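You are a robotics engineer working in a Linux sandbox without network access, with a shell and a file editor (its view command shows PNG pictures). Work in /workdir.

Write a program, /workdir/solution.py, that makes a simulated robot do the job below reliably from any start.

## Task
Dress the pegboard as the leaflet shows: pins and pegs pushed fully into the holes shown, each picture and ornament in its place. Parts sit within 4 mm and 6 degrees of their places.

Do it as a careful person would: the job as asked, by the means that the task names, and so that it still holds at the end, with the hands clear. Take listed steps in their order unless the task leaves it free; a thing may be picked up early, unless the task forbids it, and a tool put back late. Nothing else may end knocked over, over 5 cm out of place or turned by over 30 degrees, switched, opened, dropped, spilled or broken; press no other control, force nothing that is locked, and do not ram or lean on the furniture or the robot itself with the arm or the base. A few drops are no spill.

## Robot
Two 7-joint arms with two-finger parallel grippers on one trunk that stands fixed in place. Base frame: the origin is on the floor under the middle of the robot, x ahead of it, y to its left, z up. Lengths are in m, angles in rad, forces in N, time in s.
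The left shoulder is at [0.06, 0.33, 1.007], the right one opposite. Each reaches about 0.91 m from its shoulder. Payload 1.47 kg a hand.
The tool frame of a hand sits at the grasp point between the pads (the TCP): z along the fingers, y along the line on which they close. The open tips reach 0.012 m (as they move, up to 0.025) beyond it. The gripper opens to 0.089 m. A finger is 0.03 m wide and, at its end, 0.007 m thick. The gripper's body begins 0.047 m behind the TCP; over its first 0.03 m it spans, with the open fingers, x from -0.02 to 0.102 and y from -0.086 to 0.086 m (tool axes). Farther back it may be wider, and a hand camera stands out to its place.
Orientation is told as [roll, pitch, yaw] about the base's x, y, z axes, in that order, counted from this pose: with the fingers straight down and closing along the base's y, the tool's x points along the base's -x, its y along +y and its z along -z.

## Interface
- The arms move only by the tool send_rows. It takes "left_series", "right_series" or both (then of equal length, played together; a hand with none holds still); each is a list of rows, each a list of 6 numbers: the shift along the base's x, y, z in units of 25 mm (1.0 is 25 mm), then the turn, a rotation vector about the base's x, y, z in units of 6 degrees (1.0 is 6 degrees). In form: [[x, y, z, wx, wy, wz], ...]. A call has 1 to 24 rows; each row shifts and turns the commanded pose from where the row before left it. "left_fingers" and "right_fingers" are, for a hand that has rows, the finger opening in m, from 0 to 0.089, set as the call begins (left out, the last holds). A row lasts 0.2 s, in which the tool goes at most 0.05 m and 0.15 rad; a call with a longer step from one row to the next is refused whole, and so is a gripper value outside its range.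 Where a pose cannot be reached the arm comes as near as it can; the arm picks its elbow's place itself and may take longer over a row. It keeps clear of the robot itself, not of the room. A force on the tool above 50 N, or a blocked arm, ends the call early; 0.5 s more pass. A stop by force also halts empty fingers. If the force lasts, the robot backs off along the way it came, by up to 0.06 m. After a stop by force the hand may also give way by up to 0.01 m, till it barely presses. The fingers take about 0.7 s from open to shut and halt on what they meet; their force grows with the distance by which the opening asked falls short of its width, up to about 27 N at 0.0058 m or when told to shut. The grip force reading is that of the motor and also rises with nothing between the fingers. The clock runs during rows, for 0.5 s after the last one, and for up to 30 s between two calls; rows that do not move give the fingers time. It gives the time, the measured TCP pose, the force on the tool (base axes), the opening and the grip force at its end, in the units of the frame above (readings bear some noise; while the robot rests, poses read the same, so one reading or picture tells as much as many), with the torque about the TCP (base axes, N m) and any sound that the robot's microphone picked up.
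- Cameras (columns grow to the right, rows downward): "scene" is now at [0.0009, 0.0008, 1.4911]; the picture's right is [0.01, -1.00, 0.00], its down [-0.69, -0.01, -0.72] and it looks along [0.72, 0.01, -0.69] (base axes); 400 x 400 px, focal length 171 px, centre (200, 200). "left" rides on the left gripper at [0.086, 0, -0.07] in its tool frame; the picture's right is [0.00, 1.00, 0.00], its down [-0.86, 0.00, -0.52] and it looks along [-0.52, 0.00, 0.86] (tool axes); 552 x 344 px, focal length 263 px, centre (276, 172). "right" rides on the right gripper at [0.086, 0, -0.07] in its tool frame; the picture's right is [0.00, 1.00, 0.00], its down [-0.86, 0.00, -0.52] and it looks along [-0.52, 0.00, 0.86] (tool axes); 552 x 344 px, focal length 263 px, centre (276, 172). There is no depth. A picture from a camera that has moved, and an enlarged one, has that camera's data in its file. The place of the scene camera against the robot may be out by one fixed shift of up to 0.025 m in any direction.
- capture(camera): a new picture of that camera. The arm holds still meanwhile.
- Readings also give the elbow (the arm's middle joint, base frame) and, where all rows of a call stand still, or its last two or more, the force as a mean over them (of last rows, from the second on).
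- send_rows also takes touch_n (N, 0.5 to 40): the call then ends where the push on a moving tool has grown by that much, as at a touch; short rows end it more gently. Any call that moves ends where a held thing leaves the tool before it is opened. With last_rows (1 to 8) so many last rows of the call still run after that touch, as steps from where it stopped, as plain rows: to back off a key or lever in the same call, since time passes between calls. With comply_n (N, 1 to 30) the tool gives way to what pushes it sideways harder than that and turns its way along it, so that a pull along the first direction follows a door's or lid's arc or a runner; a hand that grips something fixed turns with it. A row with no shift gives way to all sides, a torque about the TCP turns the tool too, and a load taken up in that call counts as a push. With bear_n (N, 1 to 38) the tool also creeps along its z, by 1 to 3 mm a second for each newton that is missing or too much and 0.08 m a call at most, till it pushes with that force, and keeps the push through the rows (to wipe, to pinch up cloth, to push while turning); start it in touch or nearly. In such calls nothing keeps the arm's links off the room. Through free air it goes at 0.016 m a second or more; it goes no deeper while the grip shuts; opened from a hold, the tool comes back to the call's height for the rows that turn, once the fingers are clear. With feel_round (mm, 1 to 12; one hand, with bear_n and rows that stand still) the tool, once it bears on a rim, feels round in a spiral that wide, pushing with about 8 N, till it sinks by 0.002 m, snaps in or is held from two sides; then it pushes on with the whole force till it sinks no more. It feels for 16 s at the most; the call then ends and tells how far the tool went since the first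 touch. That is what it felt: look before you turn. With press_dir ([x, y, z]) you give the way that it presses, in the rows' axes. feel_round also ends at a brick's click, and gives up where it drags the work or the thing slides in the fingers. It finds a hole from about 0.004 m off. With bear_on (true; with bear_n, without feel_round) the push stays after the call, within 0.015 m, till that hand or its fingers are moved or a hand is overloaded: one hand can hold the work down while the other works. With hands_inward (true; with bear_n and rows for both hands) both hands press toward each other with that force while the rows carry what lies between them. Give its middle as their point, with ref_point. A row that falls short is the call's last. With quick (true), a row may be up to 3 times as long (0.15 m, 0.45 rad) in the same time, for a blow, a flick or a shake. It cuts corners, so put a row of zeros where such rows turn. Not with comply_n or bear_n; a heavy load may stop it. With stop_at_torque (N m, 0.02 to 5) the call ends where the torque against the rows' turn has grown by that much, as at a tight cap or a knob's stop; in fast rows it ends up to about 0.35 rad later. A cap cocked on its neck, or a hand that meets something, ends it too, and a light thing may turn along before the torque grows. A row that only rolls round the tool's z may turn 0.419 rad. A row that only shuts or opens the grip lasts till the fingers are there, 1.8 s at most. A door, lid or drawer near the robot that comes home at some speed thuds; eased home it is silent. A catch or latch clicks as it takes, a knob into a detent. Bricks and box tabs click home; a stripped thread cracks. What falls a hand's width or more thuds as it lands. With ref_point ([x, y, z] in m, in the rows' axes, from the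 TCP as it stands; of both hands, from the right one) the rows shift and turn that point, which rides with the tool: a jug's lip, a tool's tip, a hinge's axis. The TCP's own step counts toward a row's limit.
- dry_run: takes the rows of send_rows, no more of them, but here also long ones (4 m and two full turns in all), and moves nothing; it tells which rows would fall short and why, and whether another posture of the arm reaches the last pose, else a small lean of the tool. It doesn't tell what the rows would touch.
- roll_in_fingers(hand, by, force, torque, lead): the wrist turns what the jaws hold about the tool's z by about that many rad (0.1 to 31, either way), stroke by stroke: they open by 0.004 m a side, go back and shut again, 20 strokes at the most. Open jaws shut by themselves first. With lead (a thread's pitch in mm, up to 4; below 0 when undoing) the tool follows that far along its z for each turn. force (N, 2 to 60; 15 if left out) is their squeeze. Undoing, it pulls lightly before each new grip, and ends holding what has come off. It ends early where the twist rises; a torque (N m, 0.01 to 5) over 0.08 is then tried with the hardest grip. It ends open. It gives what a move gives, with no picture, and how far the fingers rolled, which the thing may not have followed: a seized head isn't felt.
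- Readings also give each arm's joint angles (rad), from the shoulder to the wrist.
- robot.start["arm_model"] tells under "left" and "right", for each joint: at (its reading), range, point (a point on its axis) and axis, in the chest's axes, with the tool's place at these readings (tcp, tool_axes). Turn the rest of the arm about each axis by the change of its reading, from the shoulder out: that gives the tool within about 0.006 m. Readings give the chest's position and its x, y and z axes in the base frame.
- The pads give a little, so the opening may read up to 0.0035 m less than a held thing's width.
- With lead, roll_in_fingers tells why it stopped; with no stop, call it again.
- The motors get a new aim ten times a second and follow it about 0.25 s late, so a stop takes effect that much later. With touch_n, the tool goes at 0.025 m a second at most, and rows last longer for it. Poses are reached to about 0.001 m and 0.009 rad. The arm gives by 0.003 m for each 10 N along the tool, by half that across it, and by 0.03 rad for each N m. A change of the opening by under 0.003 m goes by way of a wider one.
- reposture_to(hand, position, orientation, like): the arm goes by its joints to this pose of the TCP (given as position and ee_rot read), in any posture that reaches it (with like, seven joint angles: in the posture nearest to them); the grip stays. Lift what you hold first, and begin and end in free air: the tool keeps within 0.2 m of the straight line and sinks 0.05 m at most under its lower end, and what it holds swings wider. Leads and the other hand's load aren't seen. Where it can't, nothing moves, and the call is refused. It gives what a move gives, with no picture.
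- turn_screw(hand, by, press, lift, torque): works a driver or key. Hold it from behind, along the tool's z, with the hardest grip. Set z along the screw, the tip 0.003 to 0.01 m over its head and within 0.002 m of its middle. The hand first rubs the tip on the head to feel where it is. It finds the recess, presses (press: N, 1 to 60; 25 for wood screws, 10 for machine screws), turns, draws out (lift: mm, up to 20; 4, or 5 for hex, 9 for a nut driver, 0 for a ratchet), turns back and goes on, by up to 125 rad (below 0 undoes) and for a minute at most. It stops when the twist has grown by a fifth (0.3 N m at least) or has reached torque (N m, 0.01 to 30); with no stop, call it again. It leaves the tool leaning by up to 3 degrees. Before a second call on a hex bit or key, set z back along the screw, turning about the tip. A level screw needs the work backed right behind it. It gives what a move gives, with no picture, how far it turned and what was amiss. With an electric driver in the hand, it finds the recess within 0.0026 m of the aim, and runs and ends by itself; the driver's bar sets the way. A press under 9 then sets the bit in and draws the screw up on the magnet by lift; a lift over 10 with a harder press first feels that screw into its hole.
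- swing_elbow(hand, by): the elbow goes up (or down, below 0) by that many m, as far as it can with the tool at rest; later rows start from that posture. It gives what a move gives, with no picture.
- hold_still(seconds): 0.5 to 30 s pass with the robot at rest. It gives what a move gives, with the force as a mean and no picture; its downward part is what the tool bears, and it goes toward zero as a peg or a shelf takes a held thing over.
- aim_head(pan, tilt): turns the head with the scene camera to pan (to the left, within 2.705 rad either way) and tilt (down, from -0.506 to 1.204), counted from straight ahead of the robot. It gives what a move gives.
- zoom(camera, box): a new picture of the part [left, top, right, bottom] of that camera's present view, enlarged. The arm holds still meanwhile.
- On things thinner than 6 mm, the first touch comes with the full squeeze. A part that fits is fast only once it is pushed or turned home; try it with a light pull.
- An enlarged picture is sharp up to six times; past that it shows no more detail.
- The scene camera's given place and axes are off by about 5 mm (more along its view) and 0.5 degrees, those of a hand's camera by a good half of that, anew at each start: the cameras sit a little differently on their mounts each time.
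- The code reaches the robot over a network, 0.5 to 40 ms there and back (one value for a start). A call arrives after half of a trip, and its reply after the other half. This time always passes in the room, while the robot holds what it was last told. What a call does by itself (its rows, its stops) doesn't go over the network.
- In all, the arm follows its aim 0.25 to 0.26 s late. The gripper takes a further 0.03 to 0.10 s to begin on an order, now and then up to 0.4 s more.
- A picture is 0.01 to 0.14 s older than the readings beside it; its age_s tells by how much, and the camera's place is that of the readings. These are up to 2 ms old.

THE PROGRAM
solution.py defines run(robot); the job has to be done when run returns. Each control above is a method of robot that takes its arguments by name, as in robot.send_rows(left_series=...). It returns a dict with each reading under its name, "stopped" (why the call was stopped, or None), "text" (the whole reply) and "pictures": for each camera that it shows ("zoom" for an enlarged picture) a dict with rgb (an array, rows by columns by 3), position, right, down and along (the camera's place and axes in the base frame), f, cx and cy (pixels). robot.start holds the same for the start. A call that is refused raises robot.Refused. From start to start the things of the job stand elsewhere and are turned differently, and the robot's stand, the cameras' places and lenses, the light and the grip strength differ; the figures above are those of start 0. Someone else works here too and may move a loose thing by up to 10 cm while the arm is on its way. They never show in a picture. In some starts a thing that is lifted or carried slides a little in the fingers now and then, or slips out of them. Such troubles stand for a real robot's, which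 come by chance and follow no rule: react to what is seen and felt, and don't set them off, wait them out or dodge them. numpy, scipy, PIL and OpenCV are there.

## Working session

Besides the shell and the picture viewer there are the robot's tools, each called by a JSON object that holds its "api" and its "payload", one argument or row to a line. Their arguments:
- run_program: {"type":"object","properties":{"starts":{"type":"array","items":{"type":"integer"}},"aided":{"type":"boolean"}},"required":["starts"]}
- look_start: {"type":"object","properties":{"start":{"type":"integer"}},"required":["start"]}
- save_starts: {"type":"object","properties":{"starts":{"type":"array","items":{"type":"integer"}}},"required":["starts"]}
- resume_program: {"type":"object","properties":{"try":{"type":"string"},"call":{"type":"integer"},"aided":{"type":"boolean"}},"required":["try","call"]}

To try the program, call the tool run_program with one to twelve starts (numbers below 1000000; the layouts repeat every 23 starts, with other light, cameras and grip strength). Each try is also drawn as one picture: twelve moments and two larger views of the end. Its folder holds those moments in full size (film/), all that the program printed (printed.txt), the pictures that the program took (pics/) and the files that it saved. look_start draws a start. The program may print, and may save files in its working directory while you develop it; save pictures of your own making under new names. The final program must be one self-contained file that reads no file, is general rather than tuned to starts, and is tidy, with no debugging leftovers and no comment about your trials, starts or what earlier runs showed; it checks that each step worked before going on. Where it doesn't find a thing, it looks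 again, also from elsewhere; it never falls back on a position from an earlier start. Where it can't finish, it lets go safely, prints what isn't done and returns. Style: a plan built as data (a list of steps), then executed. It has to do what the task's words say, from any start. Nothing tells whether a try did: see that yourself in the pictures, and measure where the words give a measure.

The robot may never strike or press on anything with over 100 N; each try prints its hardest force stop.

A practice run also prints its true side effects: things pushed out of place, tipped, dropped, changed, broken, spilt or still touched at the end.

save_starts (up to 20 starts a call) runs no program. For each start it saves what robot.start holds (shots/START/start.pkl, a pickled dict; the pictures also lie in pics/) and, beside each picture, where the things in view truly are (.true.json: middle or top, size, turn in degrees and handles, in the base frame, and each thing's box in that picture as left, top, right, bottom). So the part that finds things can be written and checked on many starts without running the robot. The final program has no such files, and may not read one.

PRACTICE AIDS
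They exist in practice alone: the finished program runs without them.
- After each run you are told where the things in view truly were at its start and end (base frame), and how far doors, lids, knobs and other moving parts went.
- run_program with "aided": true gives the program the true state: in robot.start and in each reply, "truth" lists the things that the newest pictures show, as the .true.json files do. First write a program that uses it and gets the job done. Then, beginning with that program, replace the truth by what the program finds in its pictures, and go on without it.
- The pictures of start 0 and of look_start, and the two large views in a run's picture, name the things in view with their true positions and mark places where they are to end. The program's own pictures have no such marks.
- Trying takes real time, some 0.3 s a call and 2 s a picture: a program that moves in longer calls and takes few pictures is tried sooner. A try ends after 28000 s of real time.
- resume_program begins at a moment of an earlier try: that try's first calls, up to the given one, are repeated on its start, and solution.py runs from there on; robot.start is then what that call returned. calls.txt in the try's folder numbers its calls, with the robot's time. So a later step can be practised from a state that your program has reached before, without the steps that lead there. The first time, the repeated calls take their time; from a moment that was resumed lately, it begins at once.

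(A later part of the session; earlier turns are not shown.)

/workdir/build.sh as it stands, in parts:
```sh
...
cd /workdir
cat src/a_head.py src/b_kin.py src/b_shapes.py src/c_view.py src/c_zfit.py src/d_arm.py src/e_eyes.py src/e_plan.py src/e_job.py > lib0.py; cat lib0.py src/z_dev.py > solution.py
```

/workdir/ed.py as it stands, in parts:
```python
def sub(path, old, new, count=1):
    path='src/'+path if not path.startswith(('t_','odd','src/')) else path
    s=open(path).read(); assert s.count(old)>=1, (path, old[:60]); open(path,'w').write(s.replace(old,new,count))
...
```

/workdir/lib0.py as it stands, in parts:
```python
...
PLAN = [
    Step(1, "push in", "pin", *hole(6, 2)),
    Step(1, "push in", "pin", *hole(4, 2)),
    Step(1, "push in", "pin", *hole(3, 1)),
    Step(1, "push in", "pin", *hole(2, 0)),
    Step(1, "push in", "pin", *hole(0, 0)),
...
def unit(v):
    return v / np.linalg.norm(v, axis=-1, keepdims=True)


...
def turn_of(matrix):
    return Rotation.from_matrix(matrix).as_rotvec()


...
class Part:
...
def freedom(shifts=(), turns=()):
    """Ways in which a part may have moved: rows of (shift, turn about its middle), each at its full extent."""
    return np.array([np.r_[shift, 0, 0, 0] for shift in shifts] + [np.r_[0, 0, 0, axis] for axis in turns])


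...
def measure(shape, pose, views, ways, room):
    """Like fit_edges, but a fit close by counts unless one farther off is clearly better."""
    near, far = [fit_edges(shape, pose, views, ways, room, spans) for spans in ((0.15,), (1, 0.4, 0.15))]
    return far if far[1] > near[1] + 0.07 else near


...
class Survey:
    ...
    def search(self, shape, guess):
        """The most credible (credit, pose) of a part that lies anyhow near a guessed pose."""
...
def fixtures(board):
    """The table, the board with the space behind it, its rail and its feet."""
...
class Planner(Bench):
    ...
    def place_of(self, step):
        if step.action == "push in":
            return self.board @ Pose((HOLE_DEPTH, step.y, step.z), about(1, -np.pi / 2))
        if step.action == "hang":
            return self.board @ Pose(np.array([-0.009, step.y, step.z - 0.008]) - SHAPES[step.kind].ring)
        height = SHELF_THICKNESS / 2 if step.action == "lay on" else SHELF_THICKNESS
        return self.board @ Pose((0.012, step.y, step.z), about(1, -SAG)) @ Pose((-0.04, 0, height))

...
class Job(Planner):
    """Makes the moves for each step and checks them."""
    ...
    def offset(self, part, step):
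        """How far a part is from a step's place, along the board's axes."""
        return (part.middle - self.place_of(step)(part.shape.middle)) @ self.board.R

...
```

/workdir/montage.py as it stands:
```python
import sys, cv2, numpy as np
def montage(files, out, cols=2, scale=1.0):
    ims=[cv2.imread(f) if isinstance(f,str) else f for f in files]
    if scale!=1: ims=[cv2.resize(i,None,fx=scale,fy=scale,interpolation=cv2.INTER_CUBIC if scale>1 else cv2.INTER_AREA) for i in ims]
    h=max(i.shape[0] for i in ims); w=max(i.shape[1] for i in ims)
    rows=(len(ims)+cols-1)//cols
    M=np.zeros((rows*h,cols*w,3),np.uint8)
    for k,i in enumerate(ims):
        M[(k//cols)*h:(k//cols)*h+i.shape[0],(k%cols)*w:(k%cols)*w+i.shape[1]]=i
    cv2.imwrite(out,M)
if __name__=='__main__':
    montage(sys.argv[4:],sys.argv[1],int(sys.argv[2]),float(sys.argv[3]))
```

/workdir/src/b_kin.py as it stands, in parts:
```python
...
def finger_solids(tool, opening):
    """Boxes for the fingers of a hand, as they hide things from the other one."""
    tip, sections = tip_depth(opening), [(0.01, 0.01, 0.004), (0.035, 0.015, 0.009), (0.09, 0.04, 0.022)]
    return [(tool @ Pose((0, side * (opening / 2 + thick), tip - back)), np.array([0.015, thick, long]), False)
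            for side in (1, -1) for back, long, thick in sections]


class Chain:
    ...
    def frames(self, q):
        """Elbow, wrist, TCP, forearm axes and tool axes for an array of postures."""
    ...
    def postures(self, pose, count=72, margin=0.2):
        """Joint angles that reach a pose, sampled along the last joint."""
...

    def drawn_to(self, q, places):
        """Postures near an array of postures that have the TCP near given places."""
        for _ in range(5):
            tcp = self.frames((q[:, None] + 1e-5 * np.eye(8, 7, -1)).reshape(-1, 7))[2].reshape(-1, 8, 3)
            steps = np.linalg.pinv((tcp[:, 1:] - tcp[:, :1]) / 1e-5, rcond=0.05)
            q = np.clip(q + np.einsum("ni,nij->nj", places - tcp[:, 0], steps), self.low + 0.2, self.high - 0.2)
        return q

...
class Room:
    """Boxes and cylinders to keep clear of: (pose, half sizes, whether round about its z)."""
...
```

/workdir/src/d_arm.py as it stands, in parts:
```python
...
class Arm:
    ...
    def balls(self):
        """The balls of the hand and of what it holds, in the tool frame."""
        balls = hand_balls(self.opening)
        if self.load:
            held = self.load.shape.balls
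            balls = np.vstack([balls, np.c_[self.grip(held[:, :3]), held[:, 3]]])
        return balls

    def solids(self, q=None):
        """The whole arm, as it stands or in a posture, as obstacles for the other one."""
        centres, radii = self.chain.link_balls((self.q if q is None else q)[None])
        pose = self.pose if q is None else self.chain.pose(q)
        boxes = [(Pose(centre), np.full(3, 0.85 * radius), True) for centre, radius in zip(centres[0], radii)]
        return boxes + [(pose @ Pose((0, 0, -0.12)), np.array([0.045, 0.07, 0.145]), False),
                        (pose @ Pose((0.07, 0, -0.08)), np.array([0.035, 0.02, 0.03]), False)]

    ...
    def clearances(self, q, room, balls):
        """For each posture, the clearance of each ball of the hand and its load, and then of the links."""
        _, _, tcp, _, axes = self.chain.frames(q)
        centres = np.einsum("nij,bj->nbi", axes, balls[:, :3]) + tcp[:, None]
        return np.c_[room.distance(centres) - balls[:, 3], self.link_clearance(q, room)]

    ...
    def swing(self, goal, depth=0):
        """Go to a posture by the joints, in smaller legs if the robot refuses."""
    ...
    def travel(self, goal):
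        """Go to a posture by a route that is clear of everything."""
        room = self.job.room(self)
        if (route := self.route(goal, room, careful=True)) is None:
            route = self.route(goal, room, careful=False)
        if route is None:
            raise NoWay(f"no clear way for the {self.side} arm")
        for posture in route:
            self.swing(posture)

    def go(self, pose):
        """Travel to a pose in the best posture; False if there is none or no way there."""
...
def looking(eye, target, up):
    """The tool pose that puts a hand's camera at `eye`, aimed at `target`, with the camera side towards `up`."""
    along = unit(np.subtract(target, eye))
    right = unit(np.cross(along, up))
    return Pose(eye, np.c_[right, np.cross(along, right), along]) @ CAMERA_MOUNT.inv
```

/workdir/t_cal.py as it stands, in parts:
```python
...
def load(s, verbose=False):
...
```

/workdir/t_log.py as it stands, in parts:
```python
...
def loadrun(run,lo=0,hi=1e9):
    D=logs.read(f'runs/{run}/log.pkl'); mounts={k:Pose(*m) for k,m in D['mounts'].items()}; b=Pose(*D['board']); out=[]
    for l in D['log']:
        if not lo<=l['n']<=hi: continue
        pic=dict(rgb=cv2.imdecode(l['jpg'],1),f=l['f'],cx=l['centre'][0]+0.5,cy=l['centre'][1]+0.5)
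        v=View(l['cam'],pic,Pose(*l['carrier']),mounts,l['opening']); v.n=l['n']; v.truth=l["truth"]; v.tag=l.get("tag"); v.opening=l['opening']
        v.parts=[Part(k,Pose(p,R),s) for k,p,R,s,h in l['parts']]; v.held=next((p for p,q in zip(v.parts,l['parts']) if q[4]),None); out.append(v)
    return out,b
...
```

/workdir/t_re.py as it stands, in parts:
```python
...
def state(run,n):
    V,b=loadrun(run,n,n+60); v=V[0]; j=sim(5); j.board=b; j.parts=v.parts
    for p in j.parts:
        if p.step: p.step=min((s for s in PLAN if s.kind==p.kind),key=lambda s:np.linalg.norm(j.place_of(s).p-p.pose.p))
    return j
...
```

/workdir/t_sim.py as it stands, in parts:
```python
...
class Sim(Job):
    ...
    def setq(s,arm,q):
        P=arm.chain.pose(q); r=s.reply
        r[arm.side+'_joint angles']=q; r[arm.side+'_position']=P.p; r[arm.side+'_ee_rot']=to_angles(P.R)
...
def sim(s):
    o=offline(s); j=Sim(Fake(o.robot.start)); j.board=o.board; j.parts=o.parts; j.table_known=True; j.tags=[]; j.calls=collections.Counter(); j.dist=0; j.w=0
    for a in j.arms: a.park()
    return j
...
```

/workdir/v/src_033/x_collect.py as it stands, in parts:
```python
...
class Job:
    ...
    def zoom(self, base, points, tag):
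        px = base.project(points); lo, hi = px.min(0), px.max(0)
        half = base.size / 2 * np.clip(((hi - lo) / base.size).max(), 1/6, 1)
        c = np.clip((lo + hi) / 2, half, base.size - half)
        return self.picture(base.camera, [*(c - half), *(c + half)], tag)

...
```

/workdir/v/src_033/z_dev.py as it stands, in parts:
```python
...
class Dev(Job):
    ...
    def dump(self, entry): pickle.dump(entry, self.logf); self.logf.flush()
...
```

{"api": "run_program", "payload": {
  "starts": [115,116,117,118,119,120]
}}

```text
start 115: the program ran to its end; ended at 1180 s after 855 calls; force stops 0; side effects: none; picture: runs/033_start115/film.png
truly, at the start (base frame, m): black shelf peg middle [0.59, -0.195, 0.794], turned -87.0 degrees; black shelf peg middle [0.592, -0.243, 0.794], turned -87.0 degrees; black shelf peg middle [0.595, -0.291, 0.794], turned -87.0 degrees; black shelf peg middle [0.597, -0.339, 0.794], turned -87.0 degrees; little oak shelf middle [0.563, -0.031, 0.749], turned -97.0 degrees; little oak shelf middle [0.665, -0.034, 0.749], turned -88.0 degrees; brass picture pin middle [0.725, -0.064, 0.766], turned -101.0 degrees; black-framed fern miniature middle [0.607, 0.362, 0.748], turned -106.0 degrees; brass picture pin middle [0.74, -0.128, 0.766], turned -72.0 degrees; gold-framed house miniature middle [0.596, 0.196, 0.748], turned -88.0 degrees; brass picture pin middle [0.554, -0.365, 0.778], turned 132.0 degrees; white-framed pear miniature middle [0.584, 0.117, 0.748], turned -90.0 degrees; brass picture pin middle [0.649, -0.288, 0.766], turned 159.0 degrees; red-framed boat miniature middle [0.583, 0.48, 0.748], turned -89.0 degrees; brass picture pin middle [0.563, -0.461, 0.766], turned -142.0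 degrees; green-framed poppy miniature middle [0.601, 0.275, 0.748], turned -90.0 degrees
truly, at the end (base frame, m): little oak shelf middle [0.776, 0.159, 0.842], turned -90.0 degrees; little oak shelf middle [0.776, -0.1, 0.982], turned -90.0 degrees; black-framed fern miniature middle [0.795, 0.225, 1.0], turned -90.0 degrees; gold-framed house miniature middle [0.797, 0.096, 1.0], turned -90.0 degrees; brass picture pin middle [0.8, -0.035, 0.904], turned -91.0 degrees; white-framed pear miniature middle [0.795, 0.031, 0.943], turned -90.0 degrees; red-framed boat miniature middle [0.796, -0.034, 0.86], turned -89.0 degrees; green-framed poppy miniature middle [0.795, -0.165, 0.86], turned -90.0 degrees; little blue vase middle [0.774, 0.205, 0.881], turned -49.0 degrees; little cream candle middle [0.774, 0.115, 0.876], turned -134.0 degrees; little potted cactus middle [0.775, -0.055, 1.021], turned 95.0 degrees; little yellow urn middle [0.774, -0.146, 1.017], turned 34.0 degrees

start 116: the program ran to its end; ended at 1474 s after 988 calls; force stops 1, the hardest at 53 N; side effects: none; picture: runs/033_start116/film.png
truly, at the start (base frame, m): black shelf peg middle [0.612, -0.313, 0.794], turned -90.0 degrees; black shelf peg middle [0.612, -0.361, 0.794], turned -90.0 degrees; black shelf peg middle [0.612, -0.409, 0.794], turned -90.0 degrees; black shelf peg middle [0.612, -0.457, 0.794], turned -90.0 degrees; little oak shelf middle [0.552, -0.158, 0.749], turned -88.0 degrees; little oak shelf middle [0.739, -0.064, 0.749], turned -79.0 degrees; brass picture pin middle [0.716, -0.384, 0.766], turned 112.0 degrees; black-framed fern miniature middle [0.591, 0.276, 0.748], turned -91.0 degrees; brass picture pin middle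 [0.525, 0.002, 0.766], turned -135.0 degrees; gold-framed house miniature middle [0.587, 0.074, 0.748], turned -91.0 degrees; brass picture pin middle [0.75, -0.188, 0.766], turned 77.0 degrees; white-framed pear miniature middle [0.613, -0.016, 0.748], turned -97.0 degrees; brass picture pin middle [0.53, -0.357, 0.766], turned -5.0 degrees; red-framed boat miniature middle [0.659, 0.361, 0.748], turned -89.0 degrees; brass picture pin middle [0.529, -0.455, 0.766], turned -136.0 degrees; green-framed poppy miniature middle [0.581, 0.189, 0.748], turned -88.0 degrees
truly, at the end (base frame, m): black shelf peg middle [0.785, -0.135, 0.974], turned 94.0 degrees; black shelf peg middle [0.785, 0.124, 0.834], turned 95.0 degrees; little oak shelf middle [0.777, 0.059, 0.842], turned 90.0 degrees; little oak shelf middle [0.776, -0.201, 0.982], turned -90.0 degrees; brass picture pin middle [0.8, -0.004, 1.044], turned -91.0 degrees; black-framed fern miniature middle [0.797, 0.126, 1.0], turned -90.0 degrees; gold-framed house miniature middle [0.794, -0.004, 1.0], turned -95.0 degrees; brass picture pin middle [0.8, 0.126, 1.044], turned -79.0 degrees; white-framed pear miniature middle [0.796, -0.069, 0.943], turned -90.0 degrees; brass picture pin middle [0.8, -0.07, 0.975], turned 89.0 degrees; red-framed boat miniature middle [0.797, -0.134, 0.86], turned -90.0 degrees; green-framed poppy miniature middle [0.797, -0.265, 0.86], turned -90.0 degrees; little blue vase middle [0.774, 0.104, 0.881], turned -42.0 degrees; little cream candle middle [0.775, 0.014, 0.876], turned -104.0 degrees; little potted cactus middle [0.776, -0.155, 1.021], turned -59.0 degrees; little yellow urn middle [0.776, -0.245, 1.017], turned 47.0 degrees
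Beginning again: the right arm was stopped: stopped (right hand): the force on the tool passed its limit at 53 N (the readings are from after the stop); the commanded pose is now the measured one.

start 117: the program ran to its end; ended at 1674 s after 1051 calls; force stops 0; side effects: none; picture: runs/033_start117/film.png
truly, at the start (base frame, m): black shelf peg middle [0.592, -0.298, 0.794], turned -87.0 degrees; black shelf peg middle [0.595, -0.346, 0.794], turned -87.0 degrees; black shelf peg middle [0.597, -0.394, 0.794], turned -87.0 degrees; black shelf peg middle [0.6, -0.441, 0.794], turned -87.0 degrees; little oak shelf middle [0.579, -0.147, 0.749], turned -88.0 degrees; little oak shelf middle [0.662, -0.138, 0.749], turned -86.0 degrees; brass picture pin middle [0.727, -0.199, 0.766], turned -90.0 degrees; black-framed fern miniature middle [0.603, 0.26, 0.748], turned -95.0 degrees; brass picture pin middle [0.561, -0.513, 0.766], turned -174.0 degrees; gold-framed house miniature middle [0.581, 0.099, 0.748], turned -87.0 degrees; brass picture pin middle [0.663, -0.314, 0.748], turned -1.0 degrees; white-framed pear miniature middle [0.576, 0.02, 0.748], turned -92.0 degrees; brass picture pin middle [0.761, -0.314, 0.748], turned -179.0 degrees; red-framed boat miniature middle [0.598, 0.359, 0.748], turned -108.0 degrees; brass picture pin middle [0.65, -0.328, 0.766], turned 112.0 degrees; green-framed poppy miniature middle [0.601, 0.175, 0.748], turned -90.0 degrees
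truly, at the end (base frame, m): black shelf peg middle [0.785, -0.004, 0.834], turned 105.0 degrees; little oak shelf middle [0.777, -0.2, 0.982], turned -90.0 degrees; little oak shelf middle [0.776, 0.061, 0.842], turned -90.0 degrees; black-framed fern miniature middle [0.796, 0.125, 1.0], turned -90.0 degrees; gold-framed house miniature middle [0.796, -0.004, 1.0], turned -89.0 degrees; white-framed pear miniature middle [0.796, -0.071, 0.943], turned -91.0 degrees; red-framed boat miniature middle [0.796, -0.135, 0.86], turned -90.0 degrees; green-framed poppy miniature middle [0.797, -0.266, 0.86], turned -90.0 degrees; little blue vase middle [0.775, 0.105, 0.881], turned 115.0 degrees; little cream candle middle [0.775, 0.015, 0.876], turned 71.0 degrees; little potted cactus middle [0.775, -0.155, 1.021], turned 116.0 degrees; little yellow urn middle [0.775, -0.245, 1.017], turned -132.0 degrees
Beginning again: the hand met something on its way to the house.

start 118: the program ran to its end; ended at 1348 s after 932 calls; force stops 0; side effects: none; picture: runs/033_start118/film.png
truly, at the start (base frame, m): black shelf peg middle [0.612, -0.113, 0.794], turned -90.0 degrees; black shelf peg middle [0.612, -0.161, 0.794], turned -90.0 degrees; black shelf peg middle [0.612, -0.209, 0.794], turned -90.0 degrees; black shelf peg middle [0.612, -0.257, 0.794], turned -90.0 degrees; little oak shelf middle [0.573, 0.064, 0.749], turned -80.0 degrees; little oak shelf middle [0.674, 0.073, 0.749], turned -87.0 degrees; brass picture pin middle [0.752, 0.139, 0.766], turned -97.0 degrees; black-framed fern miniature middle [0.627, 0.474, 0.748], turned -89.0 degrees; brass picture pin middle [0.609, -0.344, 0.766], turned -25.0 degrees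; gold-framed house miniature middle [0.594, 0.29, 0.748], turned -93.0 degrees; brass picture pin middle [0.516, -0.211, 0.766], turned 78.0 degrees; white-framed pear miniature middle [0.576, 0.208, 0.748], turned -92.0 degrees; brass picture pin middle [0.726, -0.051, 0.772], turned -1.0 degrees; red-framed boat miniature middle [0.581, 0.572, 0.748], turned -103.0 degrees; brass picture pin middle [0.747, -0.195, 0.766], turned -132.0 degrees; green-framed poppy miniature middle [0.622, 0.389, 0.748], turned -92.0 degrees
truly, at the end (base frame, m): little oak shelf middle [0.777, 0.259, 0.842], turned -90.0 degrees; little oak shelf middle [0.776, 0.001, 0.982], turned -90.0 degrees; black-framed fern miniature middle [0.796, 0.325, 1.0], turned -90.0 degrees; brass picture pin middle [0.8, 0.065, 0.904], turned 89.0 degrees; gold-framed house miniature middle [0.797, 0.195, 1.0], turned -90.0 degrees; brass picture pin middle [0.8, -0.065, 0.904], turned -79.0 degrees; white-framed pear miniature middle [0.797, 0.129, 0.943], turned -90.0 degrees; red-framed boat miniature middle [0.796, 0.066, 0.86], turned -90.0 degrees; green-framed poppy miniature middle [0.797, -0.064, 0.86], turned -90.0 degrees; little blue vase middle [0.775, 0.305, 0.881], turned 121.0 degrees; little cream candle middle [0.776, 0.215, 0.876], turned -137.0 degrees; little potted cactus middle [0.776, 0.045, 1.021], turned 130.0 degrees; little yellow urn middle [0.774, -0.045, 1.017], turned -153.0 degrees
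Beginning again: the poppy cannot be fitted as it is held.

start 119: the program ran to its end; ended at 1301 s after 926 calls; force stops 0; side effects: none; picture: runs/033_start119/film.png
truly, at the start (base frame, m): black shelf peg middle [0.632, -0.306, 0.794], turned -88.0 degrees; black shelf peg middle [0.634, -0.354, 0.794], turned -88.0 degrees; black shelf peg middle [0.636, -0.402, 0.794], turned -88.0 degrees; black shelf peg middle [0.638, -0.45, 0.794], turned -88.0 degrees; little oak shelf middle [0.589, -0.13, 0.749], turned -90.0 degrees; little oak shelf middle [0.667, -0.129, 0.749], turned -91.0 degrees; brass picture pin middle [0.659, -0.007, 0.766], turned 176.0 degrees; black-framed fern miniature middle [0.627, 0.268, 0.748], turned -89.0 degrees; brass picture pin middle [0.691, -0.431, 0.766], turned 46.0 degrees; gold-framed house miniature middle [0.592, 0.086, 0.748], turned -102.0 degrees; brass picture pin middle [0.757, -0.198, 0.766], turned 43.0 degrees; white-framed pear miniature middle [0.705, 0.047, 0.748], turned -86.0 degrees; brass picture pin middle [0.604, -0.533, 0.766], turned 39.0 degrees; red-framed boat miniature middle [0.582, 0.343, 0.748], turned -89.0 degrees; brass picture pin middle [0.704, -0.317, 0.766], turned -11.0 degrees; green-framed poppy miniature middle [0.614, 0.179, 0.748], turned -80.0 degrees
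truly, at the end (base frame, m): black shelf peg middle [0.785, -0.266, 0.974], turned 94.0 degrees; black shelf peg middle [0.785, 0.125, 0.834], turned 93.0 degrees; little oak shelf middle [0.776, -0.201, 0.982], turned -90.0 degrees; little oak shelf middle [0.776, 0.06, 0.842], turned -90.0 degrees; black-framed fern miniature middle [0.796, 0.126, 1.0], turned -90.0 degrees; gold-framed house miniature middle [0.796, -0.006, 1.0], turned -90.0 degrees; white-framed pear miniature middle [0.797, -0.071, 0.943], turned -91.0 degrees; red-framed boat miniature middle [0.796, -0.135, 0.86], turned -90.0 degrees; green-framed poppy miniature middle [0.796, -0.265, 0.86], turned -90.0 degrees; little blue vase middle [0.775, 0.104, 0.881], turned -59.0 degrees; little cream candle middle [0.775, 0.014, 0.876], turned -123.0 degrees; little potted cactus middle [0.774, -0.155, 1.021], turned 28.0 degrees; little yellow urn middle [0.776, -0.245, 1.017], turned -38.0 degrees

start 120: the program ran to its end; ended at 1155 s after 825 calls; force stops 0; side effects: none; picture: runs/033_start120/film.png
truly, at the start (base frame, m): black shelf peg middle [0.583, -0.118, 0.794], turned -90.0 degrees; black shelf peg middle [0.583, -0.166, 0.794], turned -90.0 degrees; black shelf peg middle [0.583, -0.214, 0.794], turned -90.0 degrees; black shelf peg middle [0.583, -0.262, 0.794], turned -90.0 degrees; little oak shelf middle [0.568, 0.066, 0.749], turned 93.0 degrees; little oak shelf middle [0.712, 0.165, 0.749], turned 82.0 degrees; brass picture pin middle [0.616, -0.049, 0.766], turned 65.0 degrees; black-framed fern miniature middle [0.647, 0.466, 0.748], turned -91.0 degrees; brass picture pin middle [0.762, -0.232, 0.766], turned 16.0 degrees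; gold-framed house miniature middle [0.589, 0.286, 0.748], turned -102.0 degrees; brass picture pin middle [0.656, -0.09, 0.766], turned 76.0 degrees; white-framed pear miniature middle [0.582, 0.201, 0.748], turned -91.0 degrees; brass picture pin middle [0.709, -0.255, 0.766], turned 177.0 degrees; red-framed boat miniature middle [0.599, 0.589, 0.748], turned -80.0 degrees; brass picture pin middle [0.671, -0.003, 0.766], turned -177.0 degrees; green-framed poppy miniature middle [0.58, 0.38, 0.748], turned -97.0 degrees
truly, at the end (base frame, m): little oak shelf middle [0.777, 0.259, 0.842], turned 90.0 degrees; little oak shelf middle [0.776, -0.001, 0.982], turned -90.0 degrees; black-framed fern miniature middle [0.797, 0.326, 1.0], turned -90.0 degrees; gold-framed house miniature middle [0.797, 0.195, 1.0], turned -90.0 degrees; white-framed pear miniature middle [0.797, 0.13, 0.943], turned -90.0 degrees; red-framed boat miniature middle [0.796, 0.065, 0.86], turned -89.0 degrees; brass picture pin middle [0.8, 0.065, 0.904], turned 92.0 degrees; green-framed poppy miniature middle [0.797, -0.065, 0.86], turned -90.0 degrees; little blue vase middle [0.774, 0.305, 0.881], turned -59.0 degrees; little cream candle middle [0.775, 0.215, 0.876], turned 131.0 degrees; little potted cactus middle [0.776, 0.046, 1.021], turned -46.0 degrees; little yellow urn middle [0.775, -0.044, 1.017], turned 24.0 degrees
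```

```bash
cd /workdir && ls runs/033_start116 runs/033_start116/film; grep -n -i "stop\|force" runs/033_start116/calls.txt | head; sed -n 1,6p runs/033_start116/calls.txt; ls runs/033_start116/pics | wc -l;  ls runs/033_start116/pics | head -5; cat runs/033_start116/printed.txt
```

```text
runs/033_start116:
calls.txt
film
film.png
pics
printed.txt
solution.py

runs/033_start116/film:
00_0s.png
01_45s.png
02_83s.png
03_151s.png
04_242s.png
05_337s.png
06_519s.png
07_689s.png
08_850s.png
09_1052s.png
10_1237s.png
11_1474s.png
1 1.5 s reposture_to
2 3.0 s reposture_to
3 4.1 s aim_head
4 5.1 s hold_still
5 5.2 s capture
6 5.2 s zoom
512
000_left.json
000_left.png
000_right.json
000_right.png
000_scene.json
Beginning again: the right arm was stopped: stopped (right hand): the force on the tool passed its limit at 53 N (the readings are from after the stop); the commanded pose is now the measured one.
```

View /workdir/runs/033_start116/film.png

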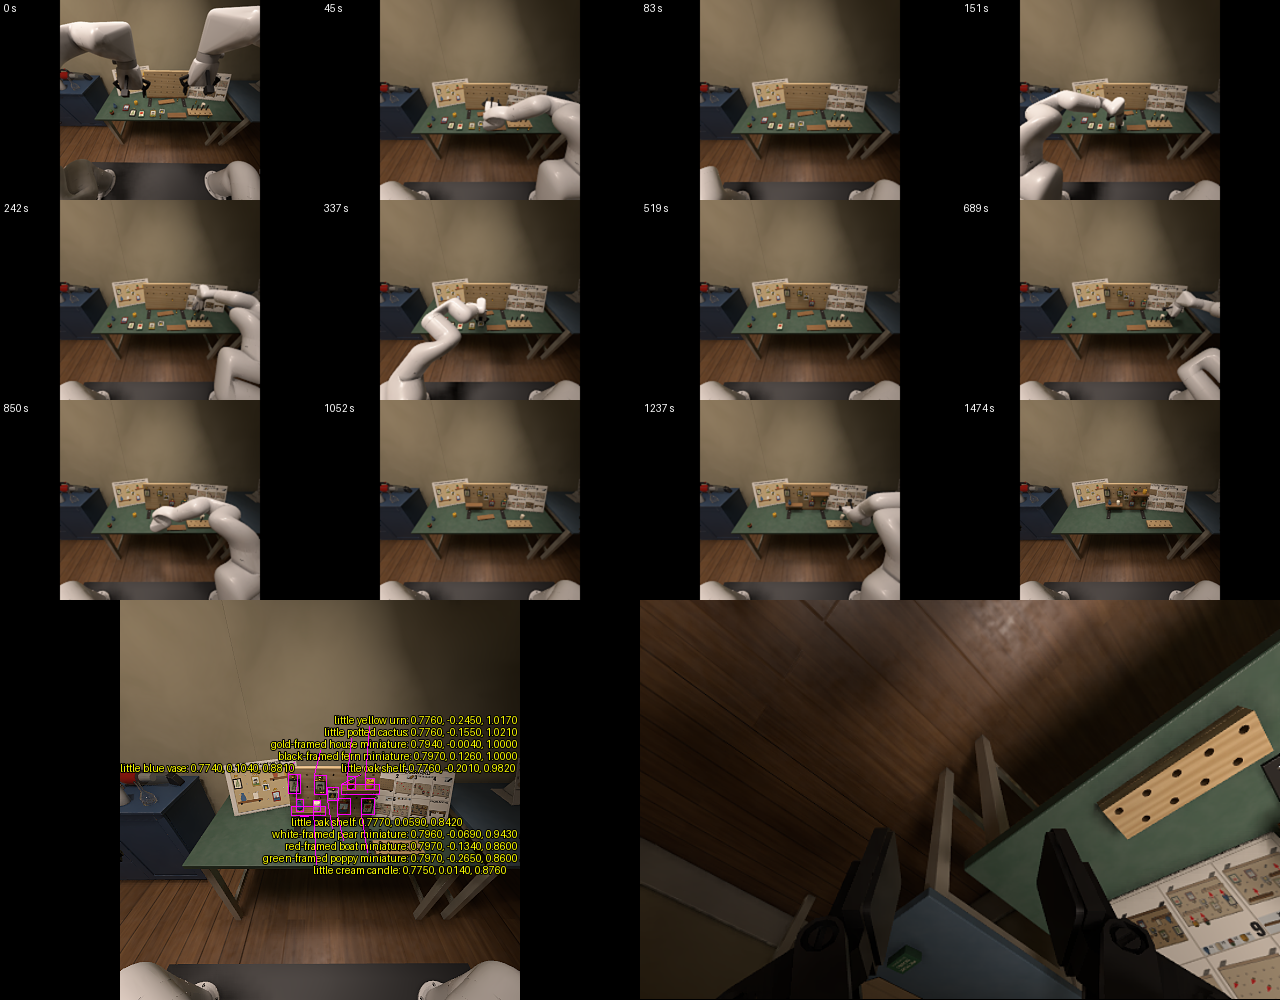

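```bash
cd /workdir && cat > t_calls.py <<'E'
import sys
C=[l.split() for l in open(f'runs/{sys.argv[1]}/calls.txt')]
code={'reposture_to':'R','send_rows':'s','zoom':'z','capture':'c','hold_still':'h','aim_head':'a'}
S=''.join(code[c[3]] for c in C)
import re
print('surveys at',[(m.start()+1,C[m.start()][1]) for m in re.finditer('hzzzz',S)])
for m in list(re.finditer('hzzzz',S))[1:]:
    a=max(m.start()-60,0); print(a+1,S[a:m.start()+1],m.start()+1)
E
python t_calls.py 033_start116; ls runs/033_start116/pics | sed -n '200,215p'; cat runs/033_start116/pics/$(ls runs/033_start116/pics | grep json | sed -n 100p) | head -c 600
```

```text
surveys at [(36, '59.4'), (381, '583.2'), (686, '1052.1'), (871, '1334.2')]
321 ssssssRRRRRsRzzssssszzsszzRRRRRRzzRsRRscsssssssssRRzzssssRRRh 381
626 sssssssssRRRRRRRRsRzzzzssssszzsszzRRRRRzzRRRRzzRsRRRscsssssRh 686
811 sssRRRsRzzsssszzsszzRRsRRscsssssssssRRRRsRzzsssszzsszzRsRssRh 871
278_zoom.png
285_zoom.json
285_zoom.png
286_zoom.json
286_zoom.png
289_zoom.json
289_zoom.png
290_zoom.json
290_zoom.png
296_left.json
296_left.png
311_zoom.json
311_zoom.png
312_zoom.json
312_zoom.png
318_zoom.json
{"position": [0.6261, -0.3408, 1.0726], "right": [0.8765, -0.4814, 0.0017], "down": [-0.2192, -0.4024, -0.8888], "along": [0.4286, 0.7786, -0.4583], "f": 964.1, "cx": 359.8, "cy": 254.7, "age_s": 0.024}
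```

```bash
cd /workdir && sed -n 856,872p runs/033_start116/calls.txt; cat > t_pic.py <<'E'
import sys,glob,json,cv2,numpy as np
from montage import montage
run=sys.argv[1]; cols,scale=int(sys.argv[2]),float(sys.argv[3]); ims=[]
for n in sys.argv[4:]:
    for f in glob.glob(f'runs/{run}/pics/{int(n):03d}_*.png'):
        im=cv2.imread(f); cv2.putText(im,n,(3,22),0,0.8,(255,255,0),2); ims.append(im); j=json.load(open(f[:-3]+'json')); print(n,j['position'],j['along'],j['f'])
montage(ims,'v/a.png',cols,scale)
E
python t_pic.py 033_start116 4 0.55 860 861 864 865 872 873 874 875
```

```text
856 1311.6 s send_rows
857 1312.8 s send_rows
858 1314.6 s send_rows
859 1314.6 s zoom
860 1314.7 s zoom
861 1316.6 s send_rows
862 1318.7 s send_rows
863 1318.8 s zoom
864 1318.8 s zoom
865 1322.8 s reposture_to
866 1324.6 s send_rows
867 1327.2 s reposture_to
868 1329.0 s send_rows
869 1330.1 s send_rows
870 1333.2 s reposture_to
871 1334.2 s hold_still
872 1334.2 s zoom
860 [0.6046, -0.1665, 1.0107] [0.4294, 0.7771, -0.46] 1294.9
```

View /workdir/v/a.png

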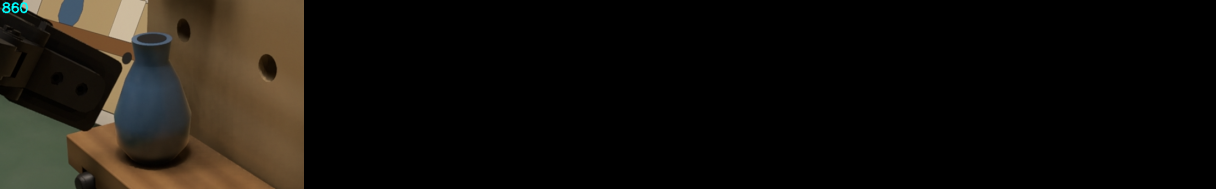

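```bash
cd /workdir && cat > solution.py <<'E'
import pickle
def run(robot):
    s = robot.start
    print(s['text'][:1200])
    pickle.dump({k: v for k, v in s.items() if k != 'pictures'}, open('state.pkl', 'wb'))
    robot.capture(camera='right')
    robot.zoom(camera='scene', box=[150, 120, 350, 320])
E
```

```text
(no output)
```

{"api": "resume_program", "payload": {
  "try": "033_start116",
  "call": 867
}}

```text
start 116: the program ran to its end; ended at 1325 s after 2 calls; force stops 0; side effects: none; picture: runs/034_start116/film.png
truly, at the start (base frame, m): black shelf peg middle [0.612, -0.313, 0.794], turned -90.0 degrees; black shelf peg middle [0.612, -0.361, 0.794], turned -90.0 degrees; black shelf peg middle [0.612, -0.409, 0.794], turned -90.0 degrees; black shelf peg middle [0.612, -0.457, 0.794], turned -90.0 degrees; little oak shelf middle [0.552, -0.158, 0.749], turned -88.0 degrees; little oak shelf middle [0.739, -0.064, 0.749], turned -79.0 degrees; brass picture pin middle [0.716, -0.384, 0.766], turned 112.0 degrees; black-framed fern miniature middle [0.591, 0.276, 0.748], turned -91.0 degrees; brass picture pin middle [0.525, 0.002, 0.766], turned -135.0 degrees; gold-framed house miniature middle [0.587, 0.074, 0.748], turned -91.0 degrees; brass picture pin middle [0.75, -0.188, 0.766], turned 77.0 degrees; white-framed pear miniature middle [0.613, -0.016, 0.748], turned -97.0 degrees; brass picture pin middle [0.53, -0.357, 0.766], turned -5.0 degrees; red-framed boat miniature middle [0.659, 0.361, 0.748], turned -89.0 degrees; brass picture pin middle [0.529, -0.455, 0.766], turned -136.0 degrees; green-framed poppy miniature middle [0.581, 0.189, 0.748], turned -88.0 degrees
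truly, at the end (base frame, m): black shelf peg middle [0.785, -0.135, 0.974], turned 93.0 degrees; black shelf peg middle [0.785, -0.006, 0.834], turned 104.0 degrees; black shelf peg middle [0.785, 0.124, 0.834], turned 95.0 degrees; black shelf peg middle [0.785, -0.265, 0.974], turned 94.0 degrees; little oak shelf middle [0.776, 0.058, 0.842], turned 90.0 degrees; little oak shelf middle [0.776, -0.2, 0.982], turned -90.0 degrees; brass picture pin middle [0.8, -0.005, 1.045], turned -90.0 degrees; black-framed fern miniature middle [0.797, 0.127, 1.0], turned -90.0 degrees; brass picture pin middle [0.8, -0.135, 0.905], turned 89.0 degrees; gold-framed house miniature middle [0.797, -0.003, 1.0], turned -90.0 degrees; brass picture pin middle [0.8, 0.126, 1.044], turned -80.0 degrees; white-framed pear miniature middle [0.796, -0.07, 0.943], turned -90.0 degrees; brass picture pin middle [0.8, -0.07, 0.975], turned 90.0 degrees; red-framed boat miniature middle [0.797, -0.136, 0.86], turned -90.0 degrees; brass picture pin middle [0.8, -0.265, 0.905], turned 90.0 degrees; green-framed poppy miniature middle [0.796, -0.266, 0.86], turned -92.0 degrees
clock: 1324.8
left_position: [0.26, 0.5298, 1.1071]
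left_ee_rot: [0.002, 0.0, -3.142]
left_wrist_force: [0.2, 0.3, -0.6]
left_moment: [0.02, 0.03, 0.02]
left_grip_width: 0.0478
left_gripper_force: 0.1
left_joint angles: [0.379, -0.944, -0.625, 2.164, -0.506, 1.791, -0.141]
left_elbow: [-0.1256, 0.4373, 1.215]
right_position: [0.6618, 0.226, 0.8076]
right_ee_rot: [0.009, 0.962, -2.347]
right_wrist_force: [-1.0, -0.3, 0.1]
right_moment: [-0.01, 0.02, 0.01]
right_grip_width: 0.0583
right_gripper_force: 0.1
right_joint angles: [1.166, 1.241, -0.628, 1.072, 1.918, 0.232, -1.363]
right_elbow: [0.2037, -0.0771, 1.0625]
chest position: [0.0, -0.0001, 1.0071]
chest axes: [[1.0, 0.0, 0.0], [0.0, 1.0, 0.0], [0.0, 0.0, 1.0]]
head pan, tilt: [0.0, 0.649]
```

```bash
cd /workdir && cp v/final_033.py solution.py && tail -8 runs/034_start116/calls.txt; wc -l runs/034_start116/calls.txt; ls runs/034_start116/pics runs/034_start116/film; python - <<'E'
import glob,cv2
from montage import montage
fs=sorted(glob.glob('runs/034_start116/pics/*.png'))[-2:]+['runs/033_start116/film/10_1237s.png','runs/033_start116/film/11_1474s.png']
ims=[cv2.imread(f) for f in fs]; print([i.shape for i in ims])
ims[2:]=[cv2.resize(i[int(.35*len(i)):int(.68*len(i)),int(.2*len(i)):int(.85*len(i))],None,fx=760/(.65*len(i)),fy=760/(.65*len(i)),interpolation=cv2.INTER_CUBIC) for i in ims[2:]]
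montage(ims,'v/a.png',2,0.9)
E
```

```text
862 1315.5 s send_rows
863 1315.6 s zoom
864 1315.6 s zoom
865 1319.7 s reposture_to
866 1321.4 s send_rows
867 1324.8 s reposture_to
868 1324.9 s capture
869 1324.9 s zoom
869 runs/034_start116/calls.txt
runs/034_start116/film:
00_0s.png
01_38s.png
02_99s.png
03_140s.png
04_219s.png
05_305s.png
06_467s.png
07_653s.png
08_804s.png
09_943s.png
10_1169s.png
11_1325s.png

runs/034_start116/pics:
930_right.json
930_right.png
931_zoom.json
931_zoom.png
[(344, 552, 3), (400, 400, 3), (400, 640, 3), (400, 640, 3)]
```

View /workdir/v/a.png

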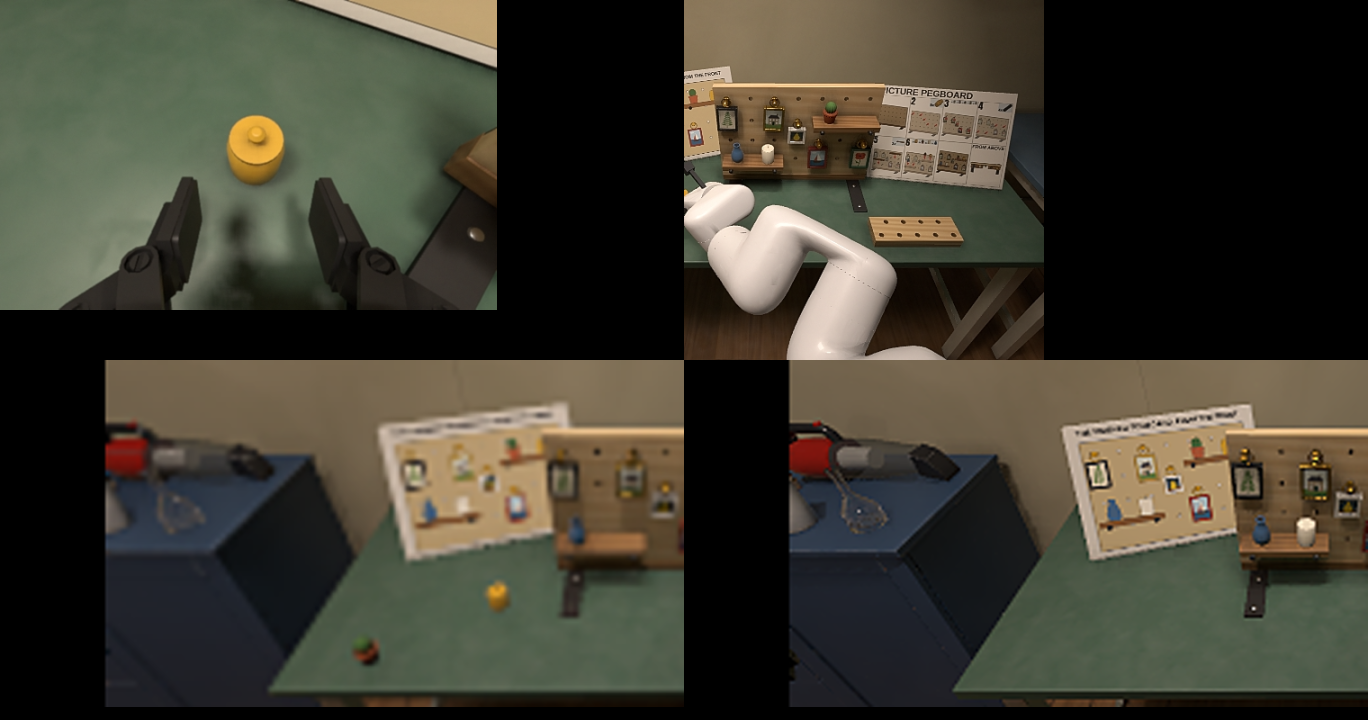

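```bash
cd /workdir && export OMP_NUM_THREADS=1 && cat t_re.py | head -30 && cat > t_q.py <<'E'
from t_sim import *
st=pickle.load(open('runs/034_start116/state.pkl','rb'))
j=sim(1); j.parts=[p for p in j.parts if p.kind=='block']
for s in PLAN[:-1]: j.parts.append(Part(s.kind,j.place_of(s),s))
print(j.board.p)
r=j.arms[1]; goal=np.array(st['right_joint angles']); cact=j.parts[-1]
j.setq(j.arms[0],np.array(st['left_joint angles']))
room=j.room(r)
for eye in [(-0.15,-0.27,0.13),(-0.15,-0.27,0.22),(-0.24,-0.27,0.13)]:
  pt=cact.middle-0.02*X; tool=looking(pt+eye,pt-0.03*Z,Z)
  Q,c=r.postures(tool,room)
  for q in Q[:40:8]:
    path=np.linspace(q,goal,41); g=r.clearances(path,room,r.balls()); tcp=r.chain.frames(path)[2]
    d=unit(tcp[-1]-tcp[0]); dev=np.linalg.norm(np.cross(tcp-tcp[0],d),axis=1).max()
    i=g[3:-3].min(1).argmin()+3
    print(eye,q.round(2),'maxdq',abs(goal-q).max().round(2),'gap',g[i].min().round(3),'at',i,tcp[i].round(2),'ball',g[i].argmin(),'dev',dev.round(3),'xmax',tcp[:,0].max().round(3))
E
python t_q.py; grep -a -h "refus" runs/0[23]*/notes.txt | sort | uniq -c | head
```

```text
"""Replan offline from a logged state: t_re.py run n step_index"""
from t_mc import *
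from t_log import loadrun
def state(run,n):
    V,b=loadrun(run,n,n+60); v=V[0]; j=sim(5); j.board=b; j.parts=v.parts
    for p in j.parts:
        if p.step: p.step=min((s for s in PLAN if s.kind==p.kind),key=lambda s:np.linalg.norm(j.place_of(s).p-p.pose.p))
    return j
class Loud(Sim):
    def note(s,*a):
        if a[0] in('plan','shift','drag','meet'): print(' ',a[0],a[1].kind,*[f'| {p.arm.side} {p.grasp.cost:.1f}+{p.cost:.1f} open {p.opening*1e3:.0f} z{(p.pose@p.grasp.pose).R[:,2]} x{(p.pose@p.grasp.pose).R[:,0]}' for p in a[2:]])
    def drag(s,part,reach,shift): print('  from',part.middle,part.pose.R[:2,1],'by',shift); super().drag(part,reach,shift)
if __name__=='__main__':
    np.set_printoptions(precision=3)
    j=state(sys.argv[1],int(sys.argv[2])); j.__class__=Loud; t0=time.time(); print(attempt(j,PLAN[int(sys.argv[3])]),*j.tags,f'{time.time()-t0:.0f}s')
[ 0.8048 -0.0701  1.0452]
(-0.15, -0.27, 0.13) [ 1.6  -1.02 -1.69  1.96  0.87  0.83 -2.05] maxdq 2.26 gap 0.05 at 3 [ 0.66 -0.37  1.14] ball 58 dev 0.384 xmax 0.689
(-0.15, -0.27, 0.13) [ 1.57 -1.31 -1.55  2.    0.48  0.66 -1.81] maxdq 2.55 gap 0.05 at 3 [ 0.66 -0.39  1.14] ball 58 dev 0.404 xmax 0.686
(-0.15, -0.27, 0.13) [-1.57  1.38  1.62  2.01  0.36  0.63 -1.73] maxdq 2.74 gap -0.143 at 26 [ 0.64 -0.09  0.54] ball 51 dev 0.378 xmax 0.702
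(-0.15, -0.27, 0.13) [ 0.59  1.09 -1.48  1.99  2.54  2.38 -1.89] maxdq 2.15 gap -0.027 at 16 [ 0.75 -0.14  0.87] ball 55 dev 0.142 xmax 0.756
(-0.15, -0.27, 0.13) [-1.54  1.71  1.72  2.02 -0.22  0.61 -1.33] maxdq 2.7 gap -0.138 at 31 [ 0.65 -0.03  0.54] ball 51 dev 0.441 xmax 0.689
(-0.15, -0.27, 0.22) [ 1.51 -1.   -1.47  1.89  0.47  0.8  -1.57] maxdq 2.24 gap 0.05 at 3 [ 0.64 -0.37  1.21] ball 58 dev 0.353 xmax 0.684
(-0.15, -0.27, 0.22) [-1.57  0.51  1.32  1.83  1.06  1.13 -1.89] maxdq 2.73 gap -0.033 at 32 [0.76 0.03 0.76] ball 55 dev 0.217 xmax 0.792
(-0.15, -0.27, 0.22) [-1.62  1.08  1.7   1.9   0.35  0.77 -1.49] maxdq 2.79 gap -0.111 at 29 [ 0.71 -0.03  0.63] ball 28 dev 0.3 xmax 0.726
(-0.15, -0.27, 0.22) [ 0.56  0.55 -1.37  1.81  1.85  1.96 -1.97] maxdq 1.73 gap -0.039 at 19 [ 0.77 -0.08  0.97] ball 38 dev 0.127 xmax 0.775
(-0.15, -0.27, 0.22) [-2.54 -0.8   1.57  1.83  2.08  2.18 -1.89] maxdq 3.71 gap -0.072 at 31 [ 0.83 -0.05  1.02] ball 8 dev 0.348 xmax 0.841
(-0.24, -0.27, 0.13) [ 1.2  -0.92 -1.48  2.35  1.28  0.71 -2.37] maxdq 2.16 gap 0.011 at 33 [0.72 0.14 1.02] ball 8 dev 0.273 xmax 0.735
(-0.24, -0.27, 0.13) [ 1.26 -1.48 -1.41  2.44  0.52  0.29 -1.89] maxdq 2.72 gap 0.018 at 34 [0.71 0.15 1.05] ball 4 dev 0.321 xmax 0.725
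(-0.24, -0.27, 0.13) [-1.89  1.43  1.74  2.43  0.63  0.31 -1.97] maxdq 3.05 gap -0.143 at 30 [ 0.65 -0.12  0.53] ball 51 dev 0.455 xmax 0.705
(-0.24, -0.27, 0.13) [ 0.87  0.79 -1.62  2.4   2.28  2.2  -2.13] maxdq 1.97 gap -0.018 at 29 [0.72 0.05 0.81] ball 34 dev 0.133 xmax 0.728
(-0.24, -0.27, 0.13) [ 1.28 -1.66 -1.46  2.47 -0.02  0.24 -1.49] maxdq 2.9 gap 0.021 at 35 [0.71 0.16 1.03] ball 8 dev 0.337 xmax 0.724
      1     raise Setback(f"the {self.side} arm cannot change its posture: {refusal}") from None
```

```bash
cd /workdir && export OMP_NUM_THREADS=1 && cat > /tmp/e3.py <<'E'
from ed import *
sub('src/b_kin.py','''    def drawn_to(self, q, places):
''','''    def legs(self, start, goal):
        """Postures that cut a move by the joints into legs so straight that the robot takes no other way."""
        tcp = self.frames(np.linspace(start, goal, 13))[2]
        aside = np.linalg.norm(tcp - np.linspace(tcp[0], tcp[-1], 13), axis=1).max()
        if aside < 0.13 and tcp[:, 2].min() > tcp[[0, -1], 2].min() - 0.03:
            return [goal]
        middle = (start + goal) / 2
        return self.legs(start, middle) + self.legs(middle, goal)

    def drawn_to(self, q, places):
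''')
sub('src/d_arm.py','''        for posture in route:
            self.swing(posture)
''','''        for posture in route:
            for leg in self.chain.legs(self.q, posture):
                self.swing(leg)
''')
E
python /tmp/e3.py && ./build.sh && python t_all.py 031_start20 031_start18 && cat > t_q.py <<'E'
from t_log import *
import re
j=Job.__new__(Job)
for run in sys.argv[1:]:
    ns=[(int(l.split()[0][1:]),l.split()[3]) for l in open(f'runs/{run}/notes.txt') if re.search(r' placed (pear|house|fern|boat|poppy)',l)]
    V,b=loadrun(run); j.board=b; out=[]
    for n,kind in ns:
        vs=[v for v in V if v.n in (n-1,n)]; part=next(p for p in vs[0].parts if p.kind==kind)
        step=next(s for s in PLAN if s.kind==kind); part.step=step
        room=Room(fixtures(b)+[s for o in vs[0].parts if o is not part for s in o.solids()]+[s for v in vs for s in finger_solids(v.carrier,v.opening)])
        ways=freedom(np.diag((0.012,0.006,0.006))@b.R.T,np.diag((0.12,0.08,0.12))@b.R.T)
        pose,share=measure(part.shape,part.pose,vs,ways,room)
        t=np.degrees(turn_of(pose.R@j.place_of(step).R.T)); out.append(f'{kind[:2]}{t.round(0).astype(int)}{j.offset(Part(kind,pose),step)[0]*1000:.1f}')
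    print(run,*out,flush=True)
E
python t_q.py 027_start12 027_start13 027_start14 031_start17 031_start18 031_start19 031_start20 031_start22
```

```text
031_start20 19s {'reposture_to': 193, 'send_rows': 261} MEET:shelf MEET:shelf
031_start18 36s {'reposture_to': 221, 'send_rows': 280} SHIFT:poppy MEET:shelf MEET:shelf SHIFT:jar
027_start12 pe[ 3 -1  0]0.5 ho[0 0 0]1.1 fe[ 2 -1 -1]1.0 bo[ 2  0 -1]1.0 po[ 1  0 -1]0.9 ho[ 0  0 -1]0.7 fe[ 1 -1  0]0.4 pe[ 3 -1  0]0.1 bo[1 0 0]0.9 po[0 0 0]1.0
027_start13 pe[1 0 0]0.3 fe[-1  1  0]2.9 bo[ 1 -1  0]-0.2 ho[1 0 1]0.0 po[-2 -1  0]1.2 pe[1 0 0]-0.4 fe[-1  0 -1]-0.6 ho[0 0 1]-0.8 bo[1 0 0]-0.0 po[-1  0  0]1.1
027_start14 pe[ 2 -1  0]1.5 ho[ 0 -1  0]0.5 fe[2 0 0]0.9 bo[ 2  0 -1]1.2 po[-2  0  0]0.8 ho[ 0 -1 -1]-0.1 fe[ 1  0 -1]-0.3 pe[2 0 0]0.3 bo[ 2 -1  0]0.8 po[-3  0  0]1.1
031_start17 pe[1 0 0]1.6 ho[-2 -1  0]1.2 fe[ 0 -1 -1]1.2 bo[0 0 1]1.1 po[ 0  0 -1]0.5 ho[-2  0  2]0.8 fe[ 0 -1 -1]0.9 pe[1 0 0]1.3 bo[ 0 -1  0]0.3 po[-1  0  0]0.9
031_start18 pe[-3 -1  0]0.8 ho[1 0 0]0.7 fe[1 0 1]1.4 bo[1 0 1]1.4 po[ 1 -1  0]1.0 ho[ 1 -1  0]-0.1 fe[ 2  0 -1]0.0 pe[-3 -1  0]0.3 bo[ 1  0 -1]1.6 po[1 0 0]1.4
031_start19 pe[ 0 -1 -1]0.2 ho[2 0 0]1.4 fe[-1  0 -1]1.1 bo[ 0 -1  1]1.0 po[ 1  0 -1]1.5 ho[2 0 1]0.6 fe[-1  0 -1]0.9 pe[ 0 -1  0]0.3 bo[0 0 0]1.5 po[1 0 1]1.7
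031_start20 pe[-1 -1  0]1.4 ho[0 0 0]1.2 fe[1 0 0]0.3 bo[1 0 1]1.2 po[ 0  0 -1]1.4 ho[0 0 1]1.0 fe[1 0 0]-0.1 pe[-1  0  0]1.3 bo[ 1 -1  0]0.2 po[-1 -1  0]1.6
031_start22 pe[0 0 0]1.1 ho[ 1 -1  1]1.5 fe[ 1  0 -1]0.8 bo[-2 -1  0]1.2 po[-1  0  0]0.5 ho[0 0 0]0.2 fe[0 0 0]0.2 pe[ 0 -1  0]-0.0 bo[-2  0 -1]0.8 po[-1 -1  0]0.3
```

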